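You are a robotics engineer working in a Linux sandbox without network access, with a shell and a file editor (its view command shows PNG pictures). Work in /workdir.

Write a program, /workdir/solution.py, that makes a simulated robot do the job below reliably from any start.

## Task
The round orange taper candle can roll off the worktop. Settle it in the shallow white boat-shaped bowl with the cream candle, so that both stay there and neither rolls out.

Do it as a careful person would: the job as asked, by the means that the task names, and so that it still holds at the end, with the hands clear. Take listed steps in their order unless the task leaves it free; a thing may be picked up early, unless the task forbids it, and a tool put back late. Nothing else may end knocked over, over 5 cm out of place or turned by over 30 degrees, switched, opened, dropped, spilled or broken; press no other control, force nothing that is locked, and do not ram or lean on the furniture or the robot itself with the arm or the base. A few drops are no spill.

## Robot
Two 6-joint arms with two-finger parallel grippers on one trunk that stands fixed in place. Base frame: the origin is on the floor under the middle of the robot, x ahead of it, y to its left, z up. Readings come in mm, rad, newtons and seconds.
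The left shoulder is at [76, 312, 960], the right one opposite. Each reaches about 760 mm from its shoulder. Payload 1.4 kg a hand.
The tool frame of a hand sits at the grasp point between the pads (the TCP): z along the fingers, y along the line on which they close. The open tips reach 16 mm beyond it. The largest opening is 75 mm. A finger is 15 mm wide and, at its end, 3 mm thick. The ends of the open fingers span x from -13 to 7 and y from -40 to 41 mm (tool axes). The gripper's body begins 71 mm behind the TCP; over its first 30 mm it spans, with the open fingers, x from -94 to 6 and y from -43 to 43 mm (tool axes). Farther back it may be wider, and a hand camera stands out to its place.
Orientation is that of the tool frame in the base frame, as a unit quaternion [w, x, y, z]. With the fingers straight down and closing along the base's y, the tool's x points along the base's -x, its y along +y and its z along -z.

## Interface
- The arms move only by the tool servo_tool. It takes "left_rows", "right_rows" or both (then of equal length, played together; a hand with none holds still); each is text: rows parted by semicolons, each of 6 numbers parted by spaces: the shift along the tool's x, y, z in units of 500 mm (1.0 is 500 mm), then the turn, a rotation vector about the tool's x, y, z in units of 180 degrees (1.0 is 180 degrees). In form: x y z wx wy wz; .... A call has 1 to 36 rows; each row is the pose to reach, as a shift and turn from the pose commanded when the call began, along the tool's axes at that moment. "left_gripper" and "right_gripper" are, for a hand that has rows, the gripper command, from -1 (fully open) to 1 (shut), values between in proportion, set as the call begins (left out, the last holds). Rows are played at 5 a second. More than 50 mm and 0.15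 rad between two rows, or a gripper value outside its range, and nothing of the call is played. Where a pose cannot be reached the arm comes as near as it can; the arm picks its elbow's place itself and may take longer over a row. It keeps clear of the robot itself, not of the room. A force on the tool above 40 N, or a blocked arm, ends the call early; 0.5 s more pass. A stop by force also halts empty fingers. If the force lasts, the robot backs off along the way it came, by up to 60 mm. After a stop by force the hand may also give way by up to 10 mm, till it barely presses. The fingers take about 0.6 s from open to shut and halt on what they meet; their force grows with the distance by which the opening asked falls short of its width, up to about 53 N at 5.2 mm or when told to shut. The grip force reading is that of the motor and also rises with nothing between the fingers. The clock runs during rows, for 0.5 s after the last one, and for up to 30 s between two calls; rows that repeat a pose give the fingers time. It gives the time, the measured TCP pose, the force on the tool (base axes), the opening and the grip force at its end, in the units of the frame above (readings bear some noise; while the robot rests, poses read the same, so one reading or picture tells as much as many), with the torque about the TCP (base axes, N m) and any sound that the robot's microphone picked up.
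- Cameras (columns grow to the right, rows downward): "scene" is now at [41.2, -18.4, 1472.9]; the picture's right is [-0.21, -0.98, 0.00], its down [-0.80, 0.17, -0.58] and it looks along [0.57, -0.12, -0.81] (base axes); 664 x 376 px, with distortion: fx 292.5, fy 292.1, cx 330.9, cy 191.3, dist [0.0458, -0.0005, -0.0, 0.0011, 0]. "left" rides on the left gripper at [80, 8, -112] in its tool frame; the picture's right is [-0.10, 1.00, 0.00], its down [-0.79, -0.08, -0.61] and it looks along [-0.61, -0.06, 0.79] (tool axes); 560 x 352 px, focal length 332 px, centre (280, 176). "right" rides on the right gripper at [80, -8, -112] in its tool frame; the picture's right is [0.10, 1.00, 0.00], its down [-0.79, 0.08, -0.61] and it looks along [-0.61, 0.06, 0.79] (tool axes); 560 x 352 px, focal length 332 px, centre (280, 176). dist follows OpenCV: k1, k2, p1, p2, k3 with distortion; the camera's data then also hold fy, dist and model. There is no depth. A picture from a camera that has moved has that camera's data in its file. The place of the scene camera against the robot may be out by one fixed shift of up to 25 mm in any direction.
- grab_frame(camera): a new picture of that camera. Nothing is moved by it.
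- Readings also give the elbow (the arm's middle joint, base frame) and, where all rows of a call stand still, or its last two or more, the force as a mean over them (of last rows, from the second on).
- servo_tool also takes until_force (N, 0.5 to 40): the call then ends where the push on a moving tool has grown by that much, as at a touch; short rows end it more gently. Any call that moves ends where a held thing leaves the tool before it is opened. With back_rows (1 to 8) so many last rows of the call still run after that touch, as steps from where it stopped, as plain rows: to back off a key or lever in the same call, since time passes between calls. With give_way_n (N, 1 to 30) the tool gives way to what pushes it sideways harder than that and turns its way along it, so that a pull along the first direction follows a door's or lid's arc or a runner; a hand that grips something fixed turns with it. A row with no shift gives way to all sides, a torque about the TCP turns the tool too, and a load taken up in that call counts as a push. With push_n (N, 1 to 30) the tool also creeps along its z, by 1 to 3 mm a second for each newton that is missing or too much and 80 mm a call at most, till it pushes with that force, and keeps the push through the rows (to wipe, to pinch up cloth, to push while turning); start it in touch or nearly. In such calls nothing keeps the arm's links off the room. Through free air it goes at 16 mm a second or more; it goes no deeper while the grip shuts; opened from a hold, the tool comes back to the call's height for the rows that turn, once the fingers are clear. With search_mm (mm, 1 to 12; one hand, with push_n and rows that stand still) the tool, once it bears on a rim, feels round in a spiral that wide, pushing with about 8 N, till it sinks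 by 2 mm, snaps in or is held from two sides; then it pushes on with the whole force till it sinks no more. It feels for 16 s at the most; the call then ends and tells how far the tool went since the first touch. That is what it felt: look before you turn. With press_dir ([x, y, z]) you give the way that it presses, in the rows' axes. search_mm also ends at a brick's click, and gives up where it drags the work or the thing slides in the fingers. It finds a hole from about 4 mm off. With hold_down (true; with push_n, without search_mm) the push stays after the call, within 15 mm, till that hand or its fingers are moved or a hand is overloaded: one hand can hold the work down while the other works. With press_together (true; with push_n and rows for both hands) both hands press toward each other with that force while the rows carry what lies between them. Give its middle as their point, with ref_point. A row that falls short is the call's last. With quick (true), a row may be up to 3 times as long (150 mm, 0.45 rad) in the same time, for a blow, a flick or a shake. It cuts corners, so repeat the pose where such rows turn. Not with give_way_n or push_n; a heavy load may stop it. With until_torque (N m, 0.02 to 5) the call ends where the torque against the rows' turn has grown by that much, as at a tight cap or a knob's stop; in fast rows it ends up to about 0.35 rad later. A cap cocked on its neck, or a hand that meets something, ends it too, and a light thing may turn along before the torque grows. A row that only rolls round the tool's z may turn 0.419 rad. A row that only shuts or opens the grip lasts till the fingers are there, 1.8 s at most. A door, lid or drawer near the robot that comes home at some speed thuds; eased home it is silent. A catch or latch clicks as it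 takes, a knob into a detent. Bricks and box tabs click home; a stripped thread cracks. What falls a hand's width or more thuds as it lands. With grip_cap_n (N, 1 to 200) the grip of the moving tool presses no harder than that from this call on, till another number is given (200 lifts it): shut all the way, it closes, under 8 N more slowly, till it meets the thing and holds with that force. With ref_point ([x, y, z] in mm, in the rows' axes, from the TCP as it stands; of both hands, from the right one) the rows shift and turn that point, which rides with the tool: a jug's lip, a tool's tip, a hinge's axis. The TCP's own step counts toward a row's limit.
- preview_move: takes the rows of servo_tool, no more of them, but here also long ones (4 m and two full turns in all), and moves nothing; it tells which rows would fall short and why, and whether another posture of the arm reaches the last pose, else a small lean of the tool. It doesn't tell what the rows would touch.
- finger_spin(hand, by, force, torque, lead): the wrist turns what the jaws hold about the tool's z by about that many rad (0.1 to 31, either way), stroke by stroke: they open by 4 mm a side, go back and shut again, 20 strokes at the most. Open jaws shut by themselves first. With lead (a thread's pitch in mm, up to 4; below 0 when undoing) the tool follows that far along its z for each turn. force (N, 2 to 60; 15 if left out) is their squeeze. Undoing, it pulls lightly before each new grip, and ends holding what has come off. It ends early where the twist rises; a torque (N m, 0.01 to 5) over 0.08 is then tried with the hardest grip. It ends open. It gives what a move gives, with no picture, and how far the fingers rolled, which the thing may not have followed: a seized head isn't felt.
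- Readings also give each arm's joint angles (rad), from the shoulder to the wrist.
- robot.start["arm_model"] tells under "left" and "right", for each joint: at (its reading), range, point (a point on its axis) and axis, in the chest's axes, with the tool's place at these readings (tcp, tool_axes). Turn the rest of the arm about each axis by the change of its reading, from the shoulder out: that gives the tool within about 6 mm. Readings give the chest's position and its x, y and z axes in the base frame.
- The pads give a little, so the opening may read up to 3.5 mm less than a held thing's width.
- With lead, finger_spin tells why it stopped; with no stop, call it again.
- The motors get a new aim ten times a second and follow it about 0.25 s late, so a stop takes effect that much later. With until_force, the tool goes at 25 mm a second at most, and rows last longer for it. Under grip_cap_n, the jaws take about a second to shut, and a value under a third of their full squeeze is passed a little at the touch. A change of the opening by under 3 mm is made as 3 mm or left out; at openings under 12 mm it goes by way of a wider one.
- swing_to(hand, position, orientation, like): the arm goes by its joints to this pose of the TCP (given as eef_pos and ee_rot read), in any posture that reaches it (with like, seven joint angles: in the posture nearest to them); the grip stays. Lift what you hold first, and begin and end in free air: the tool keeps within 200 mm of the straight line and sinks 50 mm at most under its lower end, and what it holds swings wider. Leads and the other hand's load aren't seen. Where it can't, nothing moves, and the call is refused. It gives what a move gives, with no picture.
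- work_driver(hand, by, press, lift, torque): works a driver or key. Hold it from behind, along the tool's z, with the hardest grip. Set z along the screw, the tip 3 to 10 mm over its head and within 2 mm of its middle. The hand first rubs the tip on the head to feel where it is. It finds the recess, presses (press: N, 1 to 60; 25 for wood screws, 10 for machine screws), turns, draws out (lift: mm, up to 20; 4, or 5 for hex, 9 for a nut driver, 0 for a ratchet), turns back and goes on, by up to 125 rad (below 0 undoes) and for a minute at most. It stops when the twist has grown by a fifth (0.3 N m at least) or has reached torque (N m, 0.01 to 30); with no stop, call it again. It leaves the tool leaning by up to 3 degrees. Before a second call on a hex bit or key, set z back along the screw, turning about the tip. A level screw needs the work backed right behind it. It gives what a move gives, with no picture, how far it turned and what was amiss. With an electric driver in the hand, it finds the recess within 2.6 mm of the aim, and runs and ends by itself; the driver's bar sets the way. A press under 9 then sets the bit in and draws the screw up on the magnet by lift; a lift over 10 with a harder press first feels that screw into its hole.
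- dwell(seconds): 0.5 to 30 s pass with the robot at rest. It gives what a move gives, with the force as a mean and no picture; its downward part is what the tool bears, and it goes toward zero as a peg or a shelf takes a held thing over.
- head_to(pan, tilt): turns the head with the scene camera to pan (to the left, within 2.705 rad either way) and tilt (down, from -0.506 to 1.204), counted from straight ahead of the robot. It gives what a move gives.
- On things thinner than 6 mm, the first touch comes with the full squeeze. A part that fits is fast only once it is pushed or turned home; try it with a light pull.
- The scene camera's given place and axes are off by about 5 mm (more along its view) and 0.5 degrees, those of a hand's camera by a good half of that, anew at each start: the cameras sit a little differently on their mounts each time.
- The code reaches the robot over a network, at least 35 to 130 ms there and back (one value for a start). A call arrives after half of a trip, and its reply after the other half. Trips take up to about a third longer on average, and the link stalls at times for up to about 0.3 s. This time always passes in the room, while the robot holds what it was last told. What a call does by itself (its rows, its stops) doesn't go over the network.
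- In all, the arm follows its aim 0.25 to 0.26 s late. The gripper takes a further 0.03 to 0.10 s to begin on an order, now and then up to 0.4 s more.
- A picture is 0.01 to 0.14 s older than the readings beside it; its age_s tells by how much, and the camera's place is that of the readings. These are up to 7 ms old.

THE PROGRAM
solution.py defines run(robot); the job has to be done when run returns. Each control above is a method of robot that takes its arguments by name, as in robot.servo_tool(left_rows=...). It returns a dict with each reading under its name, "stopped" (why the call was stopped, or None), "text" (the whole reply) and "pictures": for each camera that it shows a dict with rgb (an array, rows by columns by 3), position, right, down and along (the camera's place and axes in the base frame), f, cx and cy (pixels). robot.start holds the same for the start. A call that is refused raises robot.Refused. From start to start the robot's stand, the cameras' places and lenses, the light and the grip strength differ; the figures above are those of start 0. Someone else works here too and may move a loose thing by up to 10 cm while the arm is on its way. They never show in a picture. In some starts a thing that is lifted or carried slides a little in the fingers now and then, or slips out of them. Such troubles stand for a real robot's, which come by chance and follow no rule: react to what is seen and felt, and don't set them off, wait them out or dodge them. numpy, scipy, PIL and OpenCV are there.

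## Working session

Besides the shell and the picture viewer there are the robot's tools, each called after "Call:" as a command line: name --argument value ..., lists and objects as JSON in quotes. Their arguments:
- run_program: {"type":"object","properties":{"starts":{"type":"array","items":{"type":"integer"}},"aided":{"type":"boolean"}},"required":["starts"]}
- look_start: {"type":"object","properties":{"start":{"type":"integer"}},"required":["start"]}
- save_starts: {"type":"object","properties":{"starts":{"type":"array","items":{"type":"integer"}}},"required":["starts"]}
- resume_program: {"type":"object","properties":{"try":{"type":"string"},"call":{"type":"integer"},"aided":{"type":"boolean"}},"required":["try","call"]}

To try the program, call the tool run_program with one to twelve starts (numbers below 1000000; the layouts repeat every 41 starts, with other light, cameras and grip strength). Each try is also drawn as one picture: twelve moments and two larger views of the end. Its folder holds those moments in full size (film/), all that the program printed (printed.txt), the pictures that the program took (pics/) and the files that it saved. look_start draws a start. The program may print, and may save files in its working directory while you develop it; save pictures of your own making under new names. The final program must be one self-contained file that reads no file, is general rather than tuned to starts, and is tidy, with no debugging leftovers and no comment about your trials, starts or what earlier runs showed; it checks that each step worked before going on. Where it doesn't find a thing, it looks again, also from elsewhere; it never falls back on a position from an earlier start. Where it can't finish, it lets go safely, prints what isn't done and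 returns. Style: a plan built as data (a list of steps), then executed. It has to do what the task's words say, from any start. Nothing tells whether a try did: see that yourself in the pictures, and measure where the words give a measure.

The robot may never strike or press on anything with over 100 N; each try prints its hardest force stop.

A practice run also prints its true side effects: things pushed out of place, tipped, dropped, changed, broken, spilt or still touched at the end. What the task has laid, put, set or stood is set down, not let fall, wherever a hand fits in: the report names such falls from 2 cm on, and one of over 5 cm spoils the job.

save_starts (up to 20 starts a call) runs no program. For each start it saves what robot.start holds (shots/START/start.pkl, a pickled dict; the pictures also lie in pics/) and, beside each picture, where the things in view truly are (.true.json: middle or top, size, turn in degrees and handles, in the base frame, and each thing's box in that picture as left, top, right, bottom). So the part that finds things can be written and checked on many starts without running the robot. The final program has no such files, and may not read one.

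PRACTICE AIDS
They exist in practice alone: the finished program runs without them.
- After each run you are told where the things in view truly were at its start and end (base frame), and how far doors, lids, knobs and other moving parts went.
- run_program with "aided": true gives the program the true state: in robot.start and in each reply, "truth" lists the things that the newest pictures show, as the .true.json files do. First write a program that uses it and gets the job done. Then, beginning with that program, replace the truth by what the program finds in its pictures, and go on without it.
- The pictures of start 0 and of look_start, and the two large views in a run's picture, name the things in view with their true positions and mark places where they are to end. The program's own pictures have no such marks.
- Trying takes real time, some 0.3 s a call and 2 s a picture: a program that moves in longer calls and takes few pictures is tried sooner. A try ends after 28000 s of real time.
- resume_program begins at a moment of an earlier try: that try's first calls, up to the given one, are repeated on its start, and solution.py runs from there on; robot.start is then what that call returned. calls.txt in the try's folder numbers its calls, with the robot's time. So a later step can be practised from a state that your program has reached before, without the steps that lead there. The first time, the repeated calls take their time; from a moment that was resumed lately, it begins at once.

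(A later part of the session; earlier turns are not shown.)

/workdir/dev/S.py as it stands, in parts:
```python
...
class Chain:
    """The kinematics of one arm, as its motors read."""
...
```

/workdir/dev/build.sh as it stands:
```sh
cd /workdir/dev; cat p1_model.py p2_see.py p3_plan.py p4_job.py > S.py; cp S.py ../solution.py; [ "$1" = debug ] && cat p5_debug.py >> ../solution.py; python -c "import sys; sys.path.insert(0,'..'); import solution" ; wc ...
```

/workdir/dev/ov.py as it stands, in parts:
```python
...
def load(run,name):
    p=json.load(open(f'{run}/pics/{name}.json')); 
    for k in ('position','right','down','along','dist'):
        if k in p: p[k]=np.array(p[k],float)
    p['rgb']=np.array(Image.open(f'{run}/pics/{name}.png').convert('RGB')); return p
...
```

```bash
cd /workdir && cat runs/006_start1/printed.txt | cut -c1-260 | head -150
```

```text
survey
   #0 scene t=0 bo:80/0.95 ca:64/1.00 cr:64/1.00 wo:35/0.97 h [929.8] bowl [ 629.9 -195.7   51.7] cand [ 468.2   57.7  938.4 -179.5   -1.4] inbowl [ 98.7 284.    8.6 128.8  -1.4]   TRUE [475, 49, 929]-90/92 [635, -208, 967]-128/0 [584, -230, 986]-85/66
calibrate right
    plan_route [ 9. 23. 32. 36. 41. 47. 46. 45. 49. 60. 73. 74. 73. 74. 75. 79.] (1.2s)
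    send (17, 'err', array([ 2.9, -0.5, -4.8]), 'F', [-0.1, -2.2, -5.4], 'gap', 75.1) (0.0s)
   #1 scene t=11 bo:59/0.93 ca:64/1.00 cr:64/0.98 wo:43/1.00 h [928.9] bowl [ 629.6 -195.6   51.6] cand [ 468.5   58.1  937.5 -179.5   -1.4] inbowl [ 98.8 283.9   8.6 128.9  -1.4]   TRUE [475, 49, 929]-90/92 [635, -208, 967]-128/0 [584, -230, 986]-85/66
   #2 right t=11 bo:57/0.98 ca:33/0.97 cr:64/0.84 wo:14/1.00 h [926.8] bowl [ 636.7 -203.9   51.5] cand [ 477.6   51.   935.5 -179.4   -1.4] inbowl [100.4 283.2   8.7 129.1  -1.4]   TRUE [475, 49, 929]-90/92 [635, -208, 967]-128/0 [584, -230, 986]-85/66
    plan_bowl (('right', True), array([ 32.8,   0. , -11.4,   0. , -35.4]), array([   9.9,  -27. ,   47. , -174.5,   -5.3,   28.1]), np.float64(-0.2), 'J', array([ 0.1,  0. , -0.1,  0.8, -2. , -1.9])) (9.1s)
reach right [ 32.8   0.  -11.4   0.  -35.4]
    set_fingers (('right', 42.0), 41.9, 0.0) (0.0s)
    goal_lying (array([ 41.3,  51. ,  43.3,  53. , 111.7,  38.4]), np.float64(0.0)) (0.0s)
    plan_route [76. 75. 78. 79. 79. 79. 79. 79. 79. 79. 79. 79. 79. 74. 52. 39.] (1.2s)
    send (18, 'err', array([-1.6, -3.8,  5. ]), 'F', [-8.7, -9.5, -4.8], 'gap', 41.9) (0.0s)
   #3 scene t=29 bo:57/0.96 ca!:0/0.00 cr:64/1.00 wo:32/0.84 h [926.3] bowl [ 636.8 -203.9   51.5] cand [ 477.7   51.2  935.  -179.4   -1.4] inbowl [100.6 283.4   8.7 129.1  -1.4]   TRUE [475, 49, 929]-90/92 [635, -208, 967]-128/0 [584, -230, 986]-85/66
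   #4 right t=29 bo:19/0.84 ca:37/1.00 cr!:0/0.00 wo!:0/0.00 h [923.9] bowl [ 635.4 -205.1   51.6] cand [ 470.9   49.5  932.5 -179.7   -1.4] inbowl [ 97.5 287.    8.6 128.6  -1.4]   TRUE [475, 49, 929]-90/92 [635, -208, 967]-128/0 [584, -230, 986]-85/66
    goal_lying (array([ 42.4,  50.9,  44. ,  54.1, 113.9,  38.9]), np.float64(0.0)) (0.0s)
    send (11, 'err', array([1.3, 2.4, 1.2]), 'F', [-0.8, -0.4, 0.3], 'gap', 41.9) (0.0s)
    send (3, 'err', array([ 0.4,  0. , -8. ]), 'F', [4.5, 4.4, 1.4], 'gap', 41.9) (0.0s)
    send (4, 'err', array([-0.6,  0.2, -3.9]), 'F', [1.4, 0.4, -1.2], 'gap', 41.9) (0.0s)
   #5 scene t=37 bo:80/0.93 ca!:0/0.00 cr:64/1.00 wo:30/0.97 h [924.] bowl [ 635.1 -205.2   51.6] cand [ 470.9   49.4  932.6 -179.8   -1.4] inbowl [ 97.7 286.8   8.6 128.6  -1.4]   TRUE [475, 49, 929]-90/92 [635, -208, 967]-128/0 [584, -230, 986]-85/66
   #6 right t=37 bo!:12/0.25 ca:43/0.81 cr!:0/0.00 wo!:0/0.00 h [924.3] bowl [ 635.2 -205.1   51.6] cand [ 471.1   48.7  933.  -179.8   -1.4] inbowl [ 97.  286.2   8.7 128.6  -1.4]   TRUE [475, 49, 929]-90/92 [635, -208, 967]-128/0 [584, -230, 986]-85/66
    goal_lying (array([ 42.4,  50.5,  44.5,  53.9, 113.8,  38.9]), np.float64(0.0)) (0.0s)
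    send (7, 'err', array([ 0.4,  0.4, 13.5]), 'F', [0.6, 1.8, 1.6], 'gap', 41.9) (0.0s)
    send (5, 'err', array([-0.2, -0.9, -2.7]), 'F', [-5.5, -4.6, -1.7], 'gap', 41.9) (0.0s)
    send (3, 'err', array([ 1. ,  0.2, -2.5]), 'F', [2.1, 2.3, 0.9], 'gap', 41.9) (0.0s)
   #7 scene t=46 bo:80/0.95 ca!:3/0.67 cr:64/1.00 wo:31/0.97 h [924.4] bowl [ 635.  -205.1   51.6] cand [ 471.1   48.7  933.1 -179.8   -1.4] inbowl [ 97.  286.2   8.7 128.6  -1.4]   TRUE [475, 49, 929]-90/92 [635, -208, 967]-128/0 [584, -230, 986]-85/66
   #8 right t=46 bo!:10/0.40 ca!:44/0.36 cr!:0/0.00 wo!:0/0.00 h [924.4] bowl [ 635.  -205.1   51.6] cand [ 471.1   48.7  933.1 -179.8   -1.4] inbowl [ 97.  286.2   8.7 128.6  -1.4]   TRUE [475, 49, 929]-90/92 [635, -208, 967]-128/0 [584, -230, 986]-85/66
    set_fingers (('right', None), 41.9, 0.1) (0.0s)
   #9 scene t=53 bo:80/0.95 ca!:3/0.67 cr:64/1.00 wo:31/0.97 h [924.5] bowl [ 634.9 -205.2   51.5] cand [ 471.2   48.7  933.2 -179.8   -1.4] inbowl [ 96.9 286.2   8.7 128.7  -1.4]   TRUE [475, 49, 929]-90/92 [635, -208, 967]-128/0 [584, -230, 986]-85/66
   #10 right t=53 bo!:10/0.40 ca!:44/0.41 cr!:0/0.00 wo!:0/0.00 h [924.5] bowl [ 634.9 -205.2   51.5] cand [ 471.2   48.7  933.2 -179.8   -1.4] inbowl [ 96.9 286.2   8.7 128.7  -1.4]   TRUE [475, 49, 929]-90/92 [635, -208, 967]-128/0 [584, -230, 986]-85/66
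    set_fingers (('right', None), 41.9, 0.0) (0.0s)
Setback: the candle is not to be seen
    set_fingers (('right', 32.0), 32.0, 0.1) (0.0s)
withdraw right
    send (15, 'err', array([  0.1,   0.1, -10.6]), 'F', [1.2, 0.5, -2.2], 'gap', 32.0) (0.0s)
stand_by right
    plan_route [29. 40. 56. 74. 79. 79. 79. 77. 78. 79. 79. 79. 79. 79. 79. 72.] (1.3s)
    send (14, 'err', array([-1.2, -4. ,  4.5]), 'F', [0.8, 0.1, -0.2], 'gap', 32.0) (0.0s)
survey
   #11 scene t=69 bo:59/0.90 ca:64/1.00 cr:64/0.98 wo:38/1.00 h [924.5] bowl [ 634.6 -205.2   51.5] cand [ 473.7   49.3  933.3 -179.6   -1.4] inbowl [ 98.8 284.4   8.8 128.9  -1.4]   TRUE [475, 49, 929]-90/92 [635, -208, 967]-128/0 [584, -230, 986]-85/66
   #12 right t=69 bo:47/0.96 ca!:0/0.00 cr:64/0.98 wo!:13/0.92 h [924.3] bowl [ 633.7 -205.    51.5] cand [ 472.7   49.6  933.1 -179.6   -1.4] inbowl [ 99.  284.5   8.8 129.   -1.4]   TRUE [475, 49, 929]-90/92 [635, -208, 967]-128/0 [584, -230, 986]-85/66
    plan_bowl (('right', True), array([ 31.8,   0. ,  -9.2,   0. , -33.5]), array([ 11.5, -27.1,  47.2, 186.2,  -6. ,  28.1]), np.float64(-0.3), 'J', array([-0. , -0.3, -0. ,  1.2, -1.4, -2.2])) (10.0s)
reach right [ 31.8   0.   -9.2   0.  -33.5]
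    set_fingers (('right', 42.0), 41.9, 0.1) (0.0s)
    goal_lying (array([ 41.6,  50.7,  43.7,  54.8, 110.9,  39.3]), np.float64(0.0)) (0.0s)
    plan_route [69. 79. 79. 79. 79. 79. 79. 77. 76. 79. 79. 79. 79. 62. 49. 40.] (1.5s)
    send (14, 'err', array([-4. ,  2.6,  7.8]), 'F', [-4.4, -3.8, -1.8], 'gap', 41.9) (0.0s)
   #13 scene t=87 bo:57/0.96 ca!:2/1.00 cr:64/0.98 wo:31/0.94 h [924.4] bowl [ 633.8 -205.1   51.4] cand [ 472.7   49.7  933.1 -179.6   -1.4] inbowl [ 98.7 284.8   8.8 129.   -1.4]   TRUE [475, 49, 929]-90/92 [635, -208, 967]-128/0 [584, -230, 986]-85/66
   #14 right t=87 bo:15/1.00 ca:39/1.00 cr!:0/0.00 wo!:0/0.00 h [924.1] bowl [ 633.8 -205.    51.6] cand [ 470.1   49.7  932.8 -179.5   -1.4] inbowl [ 97.8 286.6   8.7 128.9  -1.4]   TRUE [475, 49, 929]-90/92 [635, -208, 967]-128/0 [584, -230, 986]-85/66
    goal_lying (array([ 42.1,  50.7,  43.6,  55.5, 111.8,  39.5]), np.float64(0.0)) (0.0s)
    send (11, 'err', array([0. , 1.5, 5.1]), 'F', [-0.9, -1.0, 1.2], 'gap', 41.9) (0.0s)
    send (4, 'err', array([ 0.4, -1.3, -7.2]), 'F', [-2.6, -2.5, -0.3], 'gap', 41.9) (0.0s)
    send (4, 'err', array([0.7, 0.6, 1.1]), 'F', [-5.5, -3.5, -2.5], 'gap', 41.9) (0.0s)
   #15 scene t=96 bo:69/0.97 ca!:3/1.00 cr:64/1.00 wo:31/0.97 h [924.1] bowl [ 633.9 -205.1   51.5] cand [ 470.1   49.7  932.9 -179.5   -1.4] inbowl [ 97.5 286.7   8.7 128.9  -1.4]   TRUE [475, 49, 929]-90/92 [635, -208, 967]-128/0 [584, -230, 986]-85/66
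   #16 right t=96 bo!:10/1.00 ca:42/0.95 cr!:0/0.00 wo!:0/0.00 h [924.1] bowl [ 633.8 -205.1   51.5] cand [ 470.4   48.9  932.9 -179.8   -1.4] inbowl [ 97.  286.    8.8 128.7  -1.4]   TRUE [475, 49, 929]-90/92 [635, -208, 967]-128/0 [584, -230, 986]-85/66
    goal_lying (array([ 42.1,  50.6,  43.8,  55.4, 111.9,  39.7]), np.float64(0.0)) (0.0s)
    send (8, 'err', array([-0.8, -0.9,  2.2]), 'F', [-0.3, 1.3, 1.3], 'gap', 41.9) (0.0s)
    send (3, 'err', array([ 1.4, -0.6, -0.2]), 'F', [-5.8, -4.8, -1.5], 'gap', 41.9) (0.0s)
    send (3, 'err', array([ 0.5,  1.6, -2. ]), 'F', [2.3, 3.5, 2.2], 'gap', 41.9) (0.0s)
   #17 scene t=104 bo:80/0.95 ca!:4/1.00 cr:64/1.00 wo:32/0.97 h [924.2] bowl [ 633.8 -205.1   51.5] cand [ 470.5   48.9  933.  -179.8   -1.4] inbowl [ 97.  285.9   8.8 128.7  -1.4]   TRUE [475, 49, 929]-90/92 [635, -208, 967]-128/0 [584, -230, 986]-85/66
   #18 right t=104 bo!:10/0.40 ca!:44/0.43 cr!:0/0.00 wo!:0/0.00 h [924.2] bowl [ 633.8 -205.1   51.5] cand [ 470.5   48.9  933.  -179.8   -1.4] inbowl [ 97.  285.9   8.8 128.7  -1.4]   TRUE [475, 49, 929]-90/92 [635, -208, 967]-128/0 [584, -230, 986]-85/66
    set_fingers (('right', None), 41.9, 0.0) (0.0s)
   #19 scene t=110 bo:80/0.95 ca!:4/1.00 cr:64/1.00 wo:32/0.97 h [924.2] bowl [ 633.8 -205.    51.4] cand [ 470.5   48.9  933.  -179.8   -1.4] inbowl [ 96.8 285.9   8.8 128.8  -1.4]   TRUE [475, 49, 929]-90/92 [635, -208, 967]-128/0 [584, -230, 986]-85/66
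   #20 right t=110 bo!:8/0.38 ca!:44/0.48 cr!:0/0.00 wo!:0/0.00 h [924.2] bowl [ 633.8 -205.    51.4] cand [ 470.5   48.9  933.  -179.8   -1.4] inbowl [ 96.8 285.9   8.8 128.8  -1.4]   TRUE [475, 49, 929]-90/92 [635, -208, 967]-128/0 [584, -230, 986]-85/66
    set_fingers (('right', None), 41.9, 0.1) (0.0s)
Setback: the candle is not to be seen
    set_fingers (('right', 32.0), 32.0, 0.1) (0.0s)
withdraw right
    send (15, 'err', array([ 1.6, -1.4, -6.5]), 'F', [-2.6, -2.6, -2.9], 'gap', 32.0) (0.0s)
stand_by right
    plan_route [34. 41. 52. 66. 79. 79. 79. 79. 79. 79. 79. 79. 79. 79. 79. 79.] (1.4s)
    send (16, 'err', array([-0.9,  4.3, -4.4]), 'F', [3.4, 4.0, 2.4], 'gap', 32.0) (0.0s)
survey
   #21 scene t=127 bo!:0/0.00 ca:64/1.00 cr!:0/0.00 wo:26/1.00 h [924.3] bowl [ 633.8 -205.    51.4] cand [ 472.4   49.4  933.1 -179.6   -1.4] inbowl [ 98.4 284.8   8.8 129.   -1.4]   TRUE [475, 49, 929]-90/92 [635, -208, 967]-128/0
   #22 right t=127 bo:39/0.97 ca!:0/0.00 cr:51/0.98 wo!:6/1.00 h [925.] bowl [ 634.2 -204.8   51.5] cand [ 472.5   49.9  933.8 -179.5   -1.4] inbowl [ 98.8 285.1   8.8 129.   -1.4]   TRUE [475, 49, 929]-90/92 [635, -208, 967]-128/0 [584, -230, 986]-85/66
    plan_bowl (('right', True), array([ 31.8,   0. , -10. ,   0. , -34.6]), array([  11. ,  -27. ,   46.8, -174.5,   -6. ,   28.3]), np.float64(-0.3), 'J', array([ 0. , -0.2,  0. ,  1.2, -2. , -2.4])) (10.5s)
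reach right [ 31.8   0.  -10.    0.  -34.6]
    set_fingers (('right', 42.0), 41.9, 0.1) (0.0s)
    goal_lying (array([ 42. ,  51.1,  42.9,  55. , 112.9,  39.2]), np.float64(0.0)) (0.0s)
    plan_route [79. 79. 79. 79. 79. 79. 79. 79. 79. 79. 79. 70. 57. 46. 40. 39.] (1.3s)
    send (16, 'err', array([ 2.1, -7.1,  9.7]), 'F', [-5.1, -5.5, -2.7], 'gap', 41.9) (0.0s)
   #23 scene t=148 bo:58/0.97 ca!:0/0.00 cr:64/0.98 wo:31/0.94 h [925.1] bowl [ 634.1 -204.7   51.4] cand [ 472.5   50.   933.9 -179.5   -1.4] inbowl [ 98.4 285.1   8.8 129.1  -1.4]   TRUE [475, 49, 929]-90/92 [635, -208, 967]-128/0 [584, -230, 986]-85/66
   #24 right t=148 bo:17/1.00 ca:36/1.00 cr!:0/0.00 wo!:0/0.00 h [925.2] bowl [ 634.  -204.6   51.5] cand [ 468.9   50.8  933.9 -179.2   -1.4] inbowl [ 97.4 288.1   8.8 129.2  -1.4]   TRUE [475, 49, 929]-90/92 [635, -208, 967]-128/0 [584, -230, 986]-85/66
    goal_lying (array([ 42.6,  50.7,  43.6,  55.1, 113.4,  39.3]), np.float64(0.0)) (0.0s)
    send (11, 'err', array([-1.7,  3. ,  1.7]), 'F', [-0.6, 0.9, 2.1], 'gap', 41.9) (0.0s)
    send (3, 'err', array([-0.7,  2. ,  0.3]), 'F', [-3.7, -2.8, -0.7], 'gap', 41.9) (0.0s)
   #25 scene t=155 bo:80/0.93 ca!:1/0.00 cr:64/1.00 wo:30/0.97 h [925.3] bowl [ 633.8 -204.4   51.5] cand [ 468.9   50.9  934.  -179.2   -1.4] inbowl [ 97.  288.1   8.8 129.3  -1.4]   TRUE [475, 49, 929]-90/92 [635, -208, 967]-128/0 [584, -230, 986]-85/66
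   #26 right t=155 bo!:12/0.92 ca:42/1.00 cr!:0/0.00 wo!:0/0.00 h [925.3] bowl [ 633.7 -204.5   51.5] cand [ 468.6   49.4  934.  -179.5   -1.4] inbowl [ 95.6 287.4   8.7 129.1  -1.4]   TRUE [475, 49, 929]-90/92 [635, -208, 967]-128/0 [584, -230, 986]-85/66
    goal_lying (array([ 42.5,  50.2,  44.4,  54.8, 113.4,  39.4]), np.float64(0.0)) (0.0s)
    send (8, 'err', array([-0.4, -0.5,  1.1]), 'F', [-3.7, -2.0, 0.6], 'gap', 41.9) (0.0s)
   #27 scene t=160 bo:80/0.95 ca!:3/0.00 cr:64/0.98 wo:31/0.97 h [925.4] bowl [ 633.7 -204.5   51.4] cand [ 468.6   49.4  934.1 -179.5   -1.4] inbowl [ 95.4 287.4   8.7 129.1  -1.4]   TRUE [475, 49, 929]-90/92 [635, -208, 967]-128/0 [584, -230, 986]-85/66
   #28 right t=160 bo!:8/0.38 ca!:43/0.56 cr!:0/0.00 wo!:0/0.00 h [925.4] bowl [ 633.7 -204.5   51.4] cand [ 468.6   49.4  934.1 -179.5   -1.4] inbowl [ 95.4 287.4   8.7 129.1  -1.4]   TRUE [475, 49, 929]-90/92 [635, -208, 967]-128/0 [584, -230, 986]-85/66
    set_fingers (('right', None), 41.9, 0.1) (0.0s)
   #29 scene t=166 bo:80/0.94 ca!:3/0.00 cr:64/1.00 wo:31/0.97 h [925.4] bowl [ 633.6 -204.5   51.4] cand [ 468.6   49.4  934.2 -179.5   -1.4] inbowl [ 95.3 287.4   8.7 129.2  -1.4]   TRUE [475, 49, 929]-90/92 [635, -208, 967]-128/0 [584, -230, 986]-85/66
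   #30 right t=166 bo!:8/0.38 ca:43/0.63 cr!:0/0.00 wo!:0/0.00 h [925.4] bowl [ 633.6 -204.5   51.4] cand [ 467.9   49.5  934.  -179.5   -1.4] inbowl [ 95.  288.    8.6 129.1  -1.4]   TRUE [475, 49, 929]-90/92 [635, -208, 967]-128/0 [584, -230, 986]-85/66
grip right
    set_fingers (('right', 0), 17.8, 51.2) (0.0s)
lift right
    send (8, 'err', array([ 1.5, -1.9, -3. ]), 'F', [-4.3, -5.2, -3.1], 'gap', 17.8) (0.0s)
   #31 scene t=175 bo:76/0.96 ca!:3/0.00 cr:64/1.00 wo:34/0.97 h [925.5] bowl [ 633.6 -204.4   51.3] cand [ 464.    49.4  955.7 -179.3   -0.9] inbowl [ 92.3 290.9  30.2 129.3  -0.9] hold [ 31.8   0.  -10.9   0.  -34.3]  TRUE [473, 47, 951]-90/90 [635, -208, 96
   #32 right t=175 bo!:11/1.00 ca:25/0.80 cr!:0/0.00 wo!:0/0.00 h [925.5] bowl [ 633.5 -204.5   51.3] cand [ 464.3   49.4  955.6 -179.9   -0.1] inbowl [ 92.5 290.7  30.1 128.8  -0.1] hold [ 31.6  -0.  -10.6   0.7 -35.1]  TRUE [473, 47, 951]-90/90 [635, -208, 9
lower_into_bowl right [  11.   -27.    46.8 -174.5   -6.    28.3]
    goal_in_bowl (array([ 10.9,  45.4,  53.6,  31.6,  80.6, -47. ]), array([  11.3,  -26.4,   47.1, -174.5,   -6. ,   28.9]), np.float64(-0.7)) (0.6s)
    plan_route [20. 32. 44. 56. 67. 52. 32. 27. 24. 20. 51. 38. 29. 27. 18.  2.] (1.5s)
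    send (27, 'err', array([-4.6,  0.1, -5.2]), 'F', [-0.9, 0.8, -0.4], 'gap', 17.8) (0.0s)
   #33 scene t=186 bo:39/0.92 ca!:6/1.00 cr:64/1.00 wo:27/1.00 h [925.5] bowl [ 633.5 -204.3   51.4] cand [ 613.2 -212.4 1068.2 -130.1   -7.5] inbowl [-18.9  10.8 142.7 178.5  -7.5] hold [ 31.6  -0.  -10.6   0.7 -35.1]  TRUE [618, -211, 1067]-49/97 [635, -208,
   #34 right t=186 bo:27/0.93 ca:26/0.92 cr!:0/0.00 wo!:0/0.00 h [925.7] bowl [ 633.4 -204.3   51.5] cand [ 617.6 -209.5 1066.5 -130.1   -7.6] inbowl [-13.8   9.1 140.9 178.4  -7.6] hold [ 28.2   0.   -6.9   0.7 -34.7]  TRUE [618, -211, 1067]-49/97 [635, -208,
    goal_in_bowl (array([ 11.2,  44.5,  53.7,  33.2,  81.6, -47.5]), array([  12. ,  -23.7,   49.9, -174.7,   -4.9,   29. ]), np.float64(-0.3)) (0.7s)
    plan_route [34. 31. 30. 30. 30. 30. 29. 26. 23. 21. 17. 15. 12.  9.  6.  2.] (1.7s)
    send (7, 'err', array([2.4, 1.7, 1.5]), 'F', [-7.1, -1.4, -2.9], 'gap', 17.8) (0.0s)
   #35 scene t=193 bo:35/0.97 ca!:4/1.00 cr:42/1.00 wo:26/1.00 h [925.7] bowl [ 633.3 -204.2   51.5] cand [ 652.  -211.  1009.6 -125.8   -6.2] inbowl [   6.3  -18.8   83.9 -177.3   -6.2] hold [ 28.2   0.   -6.9   0.7 -34.7]  TRUE [653, -214, 1010]-43/96 [635, 
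   #36 right t=193 bo:21/0.95 ca:27/0.89 cr!:12/0.83 wo!:0/0.00 h [925.7] bowl [ 633.2 -204.2   51.5] cand [ 656.8 -206.2 1009.3 -125.9   -6.1] inbowl [  13.2  -19.7   83.6 -177.4   -6.1] hold [ 23.6  -0.3  -1.6   0.7 -34.7]  TRUE [653, -214, 1010]-43/96 [635,
    goal_in_bowl (array([ 11.2,  47.9,  44. ,  44.4,  81. , -48.9]), array([  11.5,  -17.5,   53.9, -173.5,   -1.1,   26. ]), np.float64(0.3)) (0.6s)
    plan_route [13. 13. 13. 13. 13. 13. 13. 13. 12. 12. 11. 10.  8.  6.  4.  2.] (1.5s)
    send (12, 'err', array([ 0.5, -4.4,  2.7]), 'F', [-7.1, -0.6, -2.6], 'gap', 17.8) (0.0s)
    send (4, 'err', array([ 0.1, -0.2, -0.1]), 'F', [-6.1, -1.3, -2.0], 'gap', 17.8) (0.0s)
   #37 scene t=202 bo:36/0.94 ca!:12/0.17 cr:17/1.00 wo:25/1.00 h [925.7] bowl [ 633.1 -204.1   51.5] cand [ 654.3 -206.4  979.6 -121.8   -1.2] inbowl [  11.4  -18.    53.8 -173.3   -1.2] hold [ 23.6  -0.3  -1.6   0.7 -34.7]  TRUE [651, -217, 980]-33/91 [635, 
   #38 right t=202 bo:19/0.95 ca:32/0.81 cr:17/0.94 wo!:0/0.00 h [925.9] bowl [ 633.2 -203.9   51.4] cand [ 631.  -245.1  977.7 -124.2   11.3] inbowl [ -33.6  -24.    51.8 -175.6   11.3] hold [ 60.5   0.2 -25.2  -4.3 -46.9]  TRUE [651, -217, 980]-33/91 [635, -
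release right
    set_fingers (('right', 32.0), 31.9, 0.2) (0.0s)
withdraw right
    send (15, 'err', array([ 6.5,  2.5, -8.2]), 'F', [6.9, 1.1, 2.3], 'gap', 31.9) (0.0s)
stand_by right
    plan_route [33. 49. 59. 58. 57. 56. 54. 52. 49. 46. 43. 41. 43. 50. 59. 71.] (1.3s)
    send (15, 'err', array([-2.1,  3.2,  3.8]), 'F', [1.4, -0.7, 1.3], 'gap', 31.9) (0.0s)
survey
   #39 scene t=216 bo:52/0.94 ca:51/1.00 cr:34/1.00 wo:35/1.00 h [926.] bowl [ 631.2 -208.6   51.2] cand [ 644.3 -221.7  978.7 -125.6    4.9] inbowl [  -2.   -18.5   52.7 -176.8    4.9]   TRUE [654, -222, 972]-31/89 [635, -208, 967]-128/0 [584, -230, 986]-84/6
   #40 right t=216 bo:50/0.98 ca:58/1.00 cr:49/0.88 wo:16/1.00 h [925.8] bowl [ 631.3 -207.9   51.4] cand [ 645.4 -223.2  977.2 -123.     3.2] inbowl [  -3.2  -20.5   51.4 -174.4    3.2]   TRUE [654, -222, 972]-31/89 [635, -208, 967]-128/0 [584, -230, 986]-84/
stays_at_rest
   #41 scene t=221 bo:52/1.00 ca:50/1.00 cr:35/1.00 wo:36/1.00 h [925.9] bowl [ 631.3 -207.9   51.3] cand [ 646.1 -222.5  976.8 -123.1    3. ] inbowl [  -2.1  -20.7   50.9 -174.4    3. ]   TRUE [654, -222, 972]-31/89 [635, -208, 967]-128/0 [584, -230, 986]-84/
   #42 right t=221 bo:50/0.98 ca:58/1.00 cr:49/0.82 wo:16/1.00 h [926.] bowl [ 631.2 -207.8   51.2] cand [ 646.2 -222.8  976.6 -122.9    3. ] inbowl [  -2.2  -21.1   50.7 -174.1    3. ]   TRUE [654, -222, 972]-31/89 [635, -208, 967]-128/0 [584, -230, 986]-84/6
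Done: both candles lie at rest in the bowl.
```

```bash
cd /workdir/dev && cat > fr2.py <<'E'
import pickle,numpy as np,S
from scipy.optimize import minimize_scalar
np.set_printoptions(precision=2,suppress=True,linewidth=220)
for n in (1,5,2):
    st,L=pickle.load(open(f'../runs/007_start{n}/fric.pkl','rb')); ch=S.Chain(st,'right')
    want=np.degrees([l[1] for l in L]); got=np.degrees([np.array(r['right_joint angles'])[ch.JOINTS]-q for q,dq,r in L])
    print(n, np.degrees(L[0][0]))
    for j in range(6):
        def res(d):
            e=0;out=[]
            for w,g in zip(want[:,j],got[:,j]):
                e2=np.clip(e+w,-d,d); out.append(g-(w-(e2-e))); e=e2
            return np.array(out)
        ds=np.linspace(0,2,101); c=[(res(d)[37:]**2).mean()**.5 for d in ds]; k=np.argmin(c)
        print('  joint',j,'d',ds[k],'rms',round(c[k],2),'rms0',round(c[0],2))
E
python fr2.py
```

```text
1 [ 38.27  40.91  42.97  59.87 107.09  37.87]
  joint 0 d 0.14 rms 0.1 rms0 0.2
  joint 1 d 0.76 rms 0.44 rms0 0.84
  joint 2 d 0.02 rms 0.51 rms0 0.51
  joint 3 d 0.06 rms 0.41 rms0 0.42
  joint 4 d 0.32 rms 0.2 rms0 0.33
  joint 5 d 0.32 rms 0.19 rms0 0.39
5 [ 40.91  46.12  33.52  62.62 106.11  42.4 ]
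  joint 0 d 0.22 rms 0.08 rms0 0.24
  joint 1 d 0.5 rms 0.33 rms0 0.7
  joint 2 d 0.0 rms 0.85 rms0 0.85
  joint 3 d 0.36 rms 0.59 rms0 0.59
  joint 4 d 0.26 rms 0.12 rms0 0.37
  joint 5 d 0.26 rms 0.16 rms0 0.39
2 [ 33.69  65.6   13.41  86.52 100.73  33.69]
  joint 0 d 1.3 rms 0.47 rms0 0.84
  joint 1 d 1.72 rms 1.6 rms0 1.87
  joint 2 d 0.2 rms 2.25 rms0 2.27
  joint 3 d 2.0 rms 1.56 rms0 1.64
  joint 4 d 0.7000000000000001 rms 1.23 rms0 1.41
  joint 5 d 1.06 rms 0.42 rms0 0.62
```

```bash
cd /workdir/dev && cat replay.py show.py && sh build.sh && python replay.py 006_start1 "[30,31,32,33,34,35,36,37,38]" 1 3
```

```text
import sys,pickle,glob,numpy as np
open('S.py','w').write(''.join(open(f).read() for f in ('p1_model.py','p2_see.py','p3_plan.py','p4_job.py')))
import S,dbg
np.set_printoptions(precision=1,suppress=True,linewidth=220)
d=lambda v,k:np.r_[v[:k],np.degrees(v[k:])]
run=glob.glob('../runs/%03d_*'%int(sys.argv[1]))[0]
st,log=pickle.load(open(run+'/log.pkl','rb'))[:2]
ims=[]
for j in eval(sys.argv[2]):
    e=log[j]; b=S.Belief(st); b.reading=e['reading']; b.mean,b.cov,b.known,b.holder=e['pre']
    pic=S.Picture(e['camera'],e['data'],b); pre=d(b['candle'],3); seen=S.absorb(pic)
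    print(j,e['camera'],' '.join('%s%s:%d/%.2f' % (t[:2], '' if t in seen else '!', *S.Outline(pic, t, b.mean).support(b.mean)) for t in S.THINGS if t in b.known),pre,'->',d(b['candle'],3),b['height'],d(b['bowl'],2))
    ims.append(dbg.overlay(S,pic,float(sys.argv[3]) if len(sys.argv)>3 else 1.1))
dbg.sheet(ims[:12],int(sys.argv[4]) if len(sys.argv)>4 else 3,'../pics/z.png')
import sys,pickle,glob,numpy as np
import S,dbg
run=glob.glob('../runs/%03d_*'%int(sys.argv[1]))[0]
st,log=pickle.load(open(run+'/log.pkl','rb'))[:2]
ims=[]
for j in eval(sys.argv[2]):
    e=log[j]; b=S.Belief(st); b.reading=e['reading']; b.mean,b.cov,b.known,b.holder=e['post']
    pic=S.Picture(e['camera'],e['data'],b); ims.append(dbg.overlay(S,pic,float(sys.argv[3]) if len(sys.argv)>3 else 1.1))
dbg.sheet(ims,int(sys.argv[4]) if len(sys.argv)>4 else 3,'../pics/z.png')
1288 S.pyTraceback (most recent call last):
  File "/workdir/dev/replay.py", line 6, in <module>
    run=glob.glob('../runs/%03d_*'%int(sys.argv[1]))[0]
                                   ~~~^^^^^^^^^^^^^
ValueError: invalid literal for int() with base 10: '006_start1'
```

```bash
cd /workdir/dev && python replay.py 6 "[30,31,32,33,34,35,36,37,38]" 1 3
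```

```text
30 right bo!:8/0.38 ca:43/0.98 cr!:0/0.00 wo!:0/0.00 [468.6  49.4   8.7 180.5  -1.4] -> [469.   49.6   8.5 180.6  -1.4] [925.4] [ 633.6 -204.5   51.4]
31 scene bo:76/0.96 ca!:3/0.00 cr:64/1.00 wo:34/0.97 [ 31.8   0.  -10.9  -0.  -34.3] -> [ 31.8   0.  -10.9   0.  -34.3] [925.5] [ 633.6 -204.4   51.3]
32 right bo!:11/1.00 ca:25/1.00 cr!:0/0.00 wo!:0/0.00 [ 31.8   0.  -10.9   0.  -34.3] -> [ 31.2  -0.  -10.2   0.8 -34.9] [925.5] [ 633.5 -204.5   51.3]
33 scene bo:39/0.92 ca!:6/1.00 cr:64/1.00 wo:27/1.00 [ 31.6  -0.  -10.6   0.7 -35.1] -> [ 31.6  -0.  -10.6   0.7 -35.1] [925.5] [ 633.5 -204.3   51.4]
34 right bo:27/0.93 ca:25/1.00 cr!:0/0.00 wo!:0/0.00 [ 31.6  -0.  -10.6   0.7 -35.1] -> [ 29.4  -0.2  -8.6   0.6 -34.5] [925.5] [ 633.4 -204.3   51.5]
35 scene bo:35/0.97 ca!:4/1.00 cr:42/1.00 wo:26/1.00 [ 28.2   0.   -6.9   0.7 -34.7] -> [ 28.2   0.   -6.9   0.7 -34.7] [925.7] [ 633.3 -204.2   51.5]
36 right bo:21/0.95 ca:26/0.96 cr!:12/0.83 wo!:0/0.00 [ 28.2   0.   -6.9   0.7 -34.7] -> [ 23.9  -0.5  -2.1   0.7 -34.6] [925.7] [ 633.2 -204.2   51.5]
37 scene bo:36/0.94 ca!:12/0.17 cr:17/1.00 wo:25/1.00 [ 23.6  -0.3  -1.6   0.7 -34.7] -> [ 23.6  -0.3  -1.6   0.7 -34.7] [925.7] [ 633.1 -204.1   51.5]
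38 right bo:19/0.95 ca:25/1.00 cr:17/0.94 wo!:0/0.00 [ 23.6  -0.3  -1.6   0.7 -34.7] -> [ 28.   -0.2  -5.2   0.6 -34.3] [926.] [ 633.2 -204.    51.4]
```

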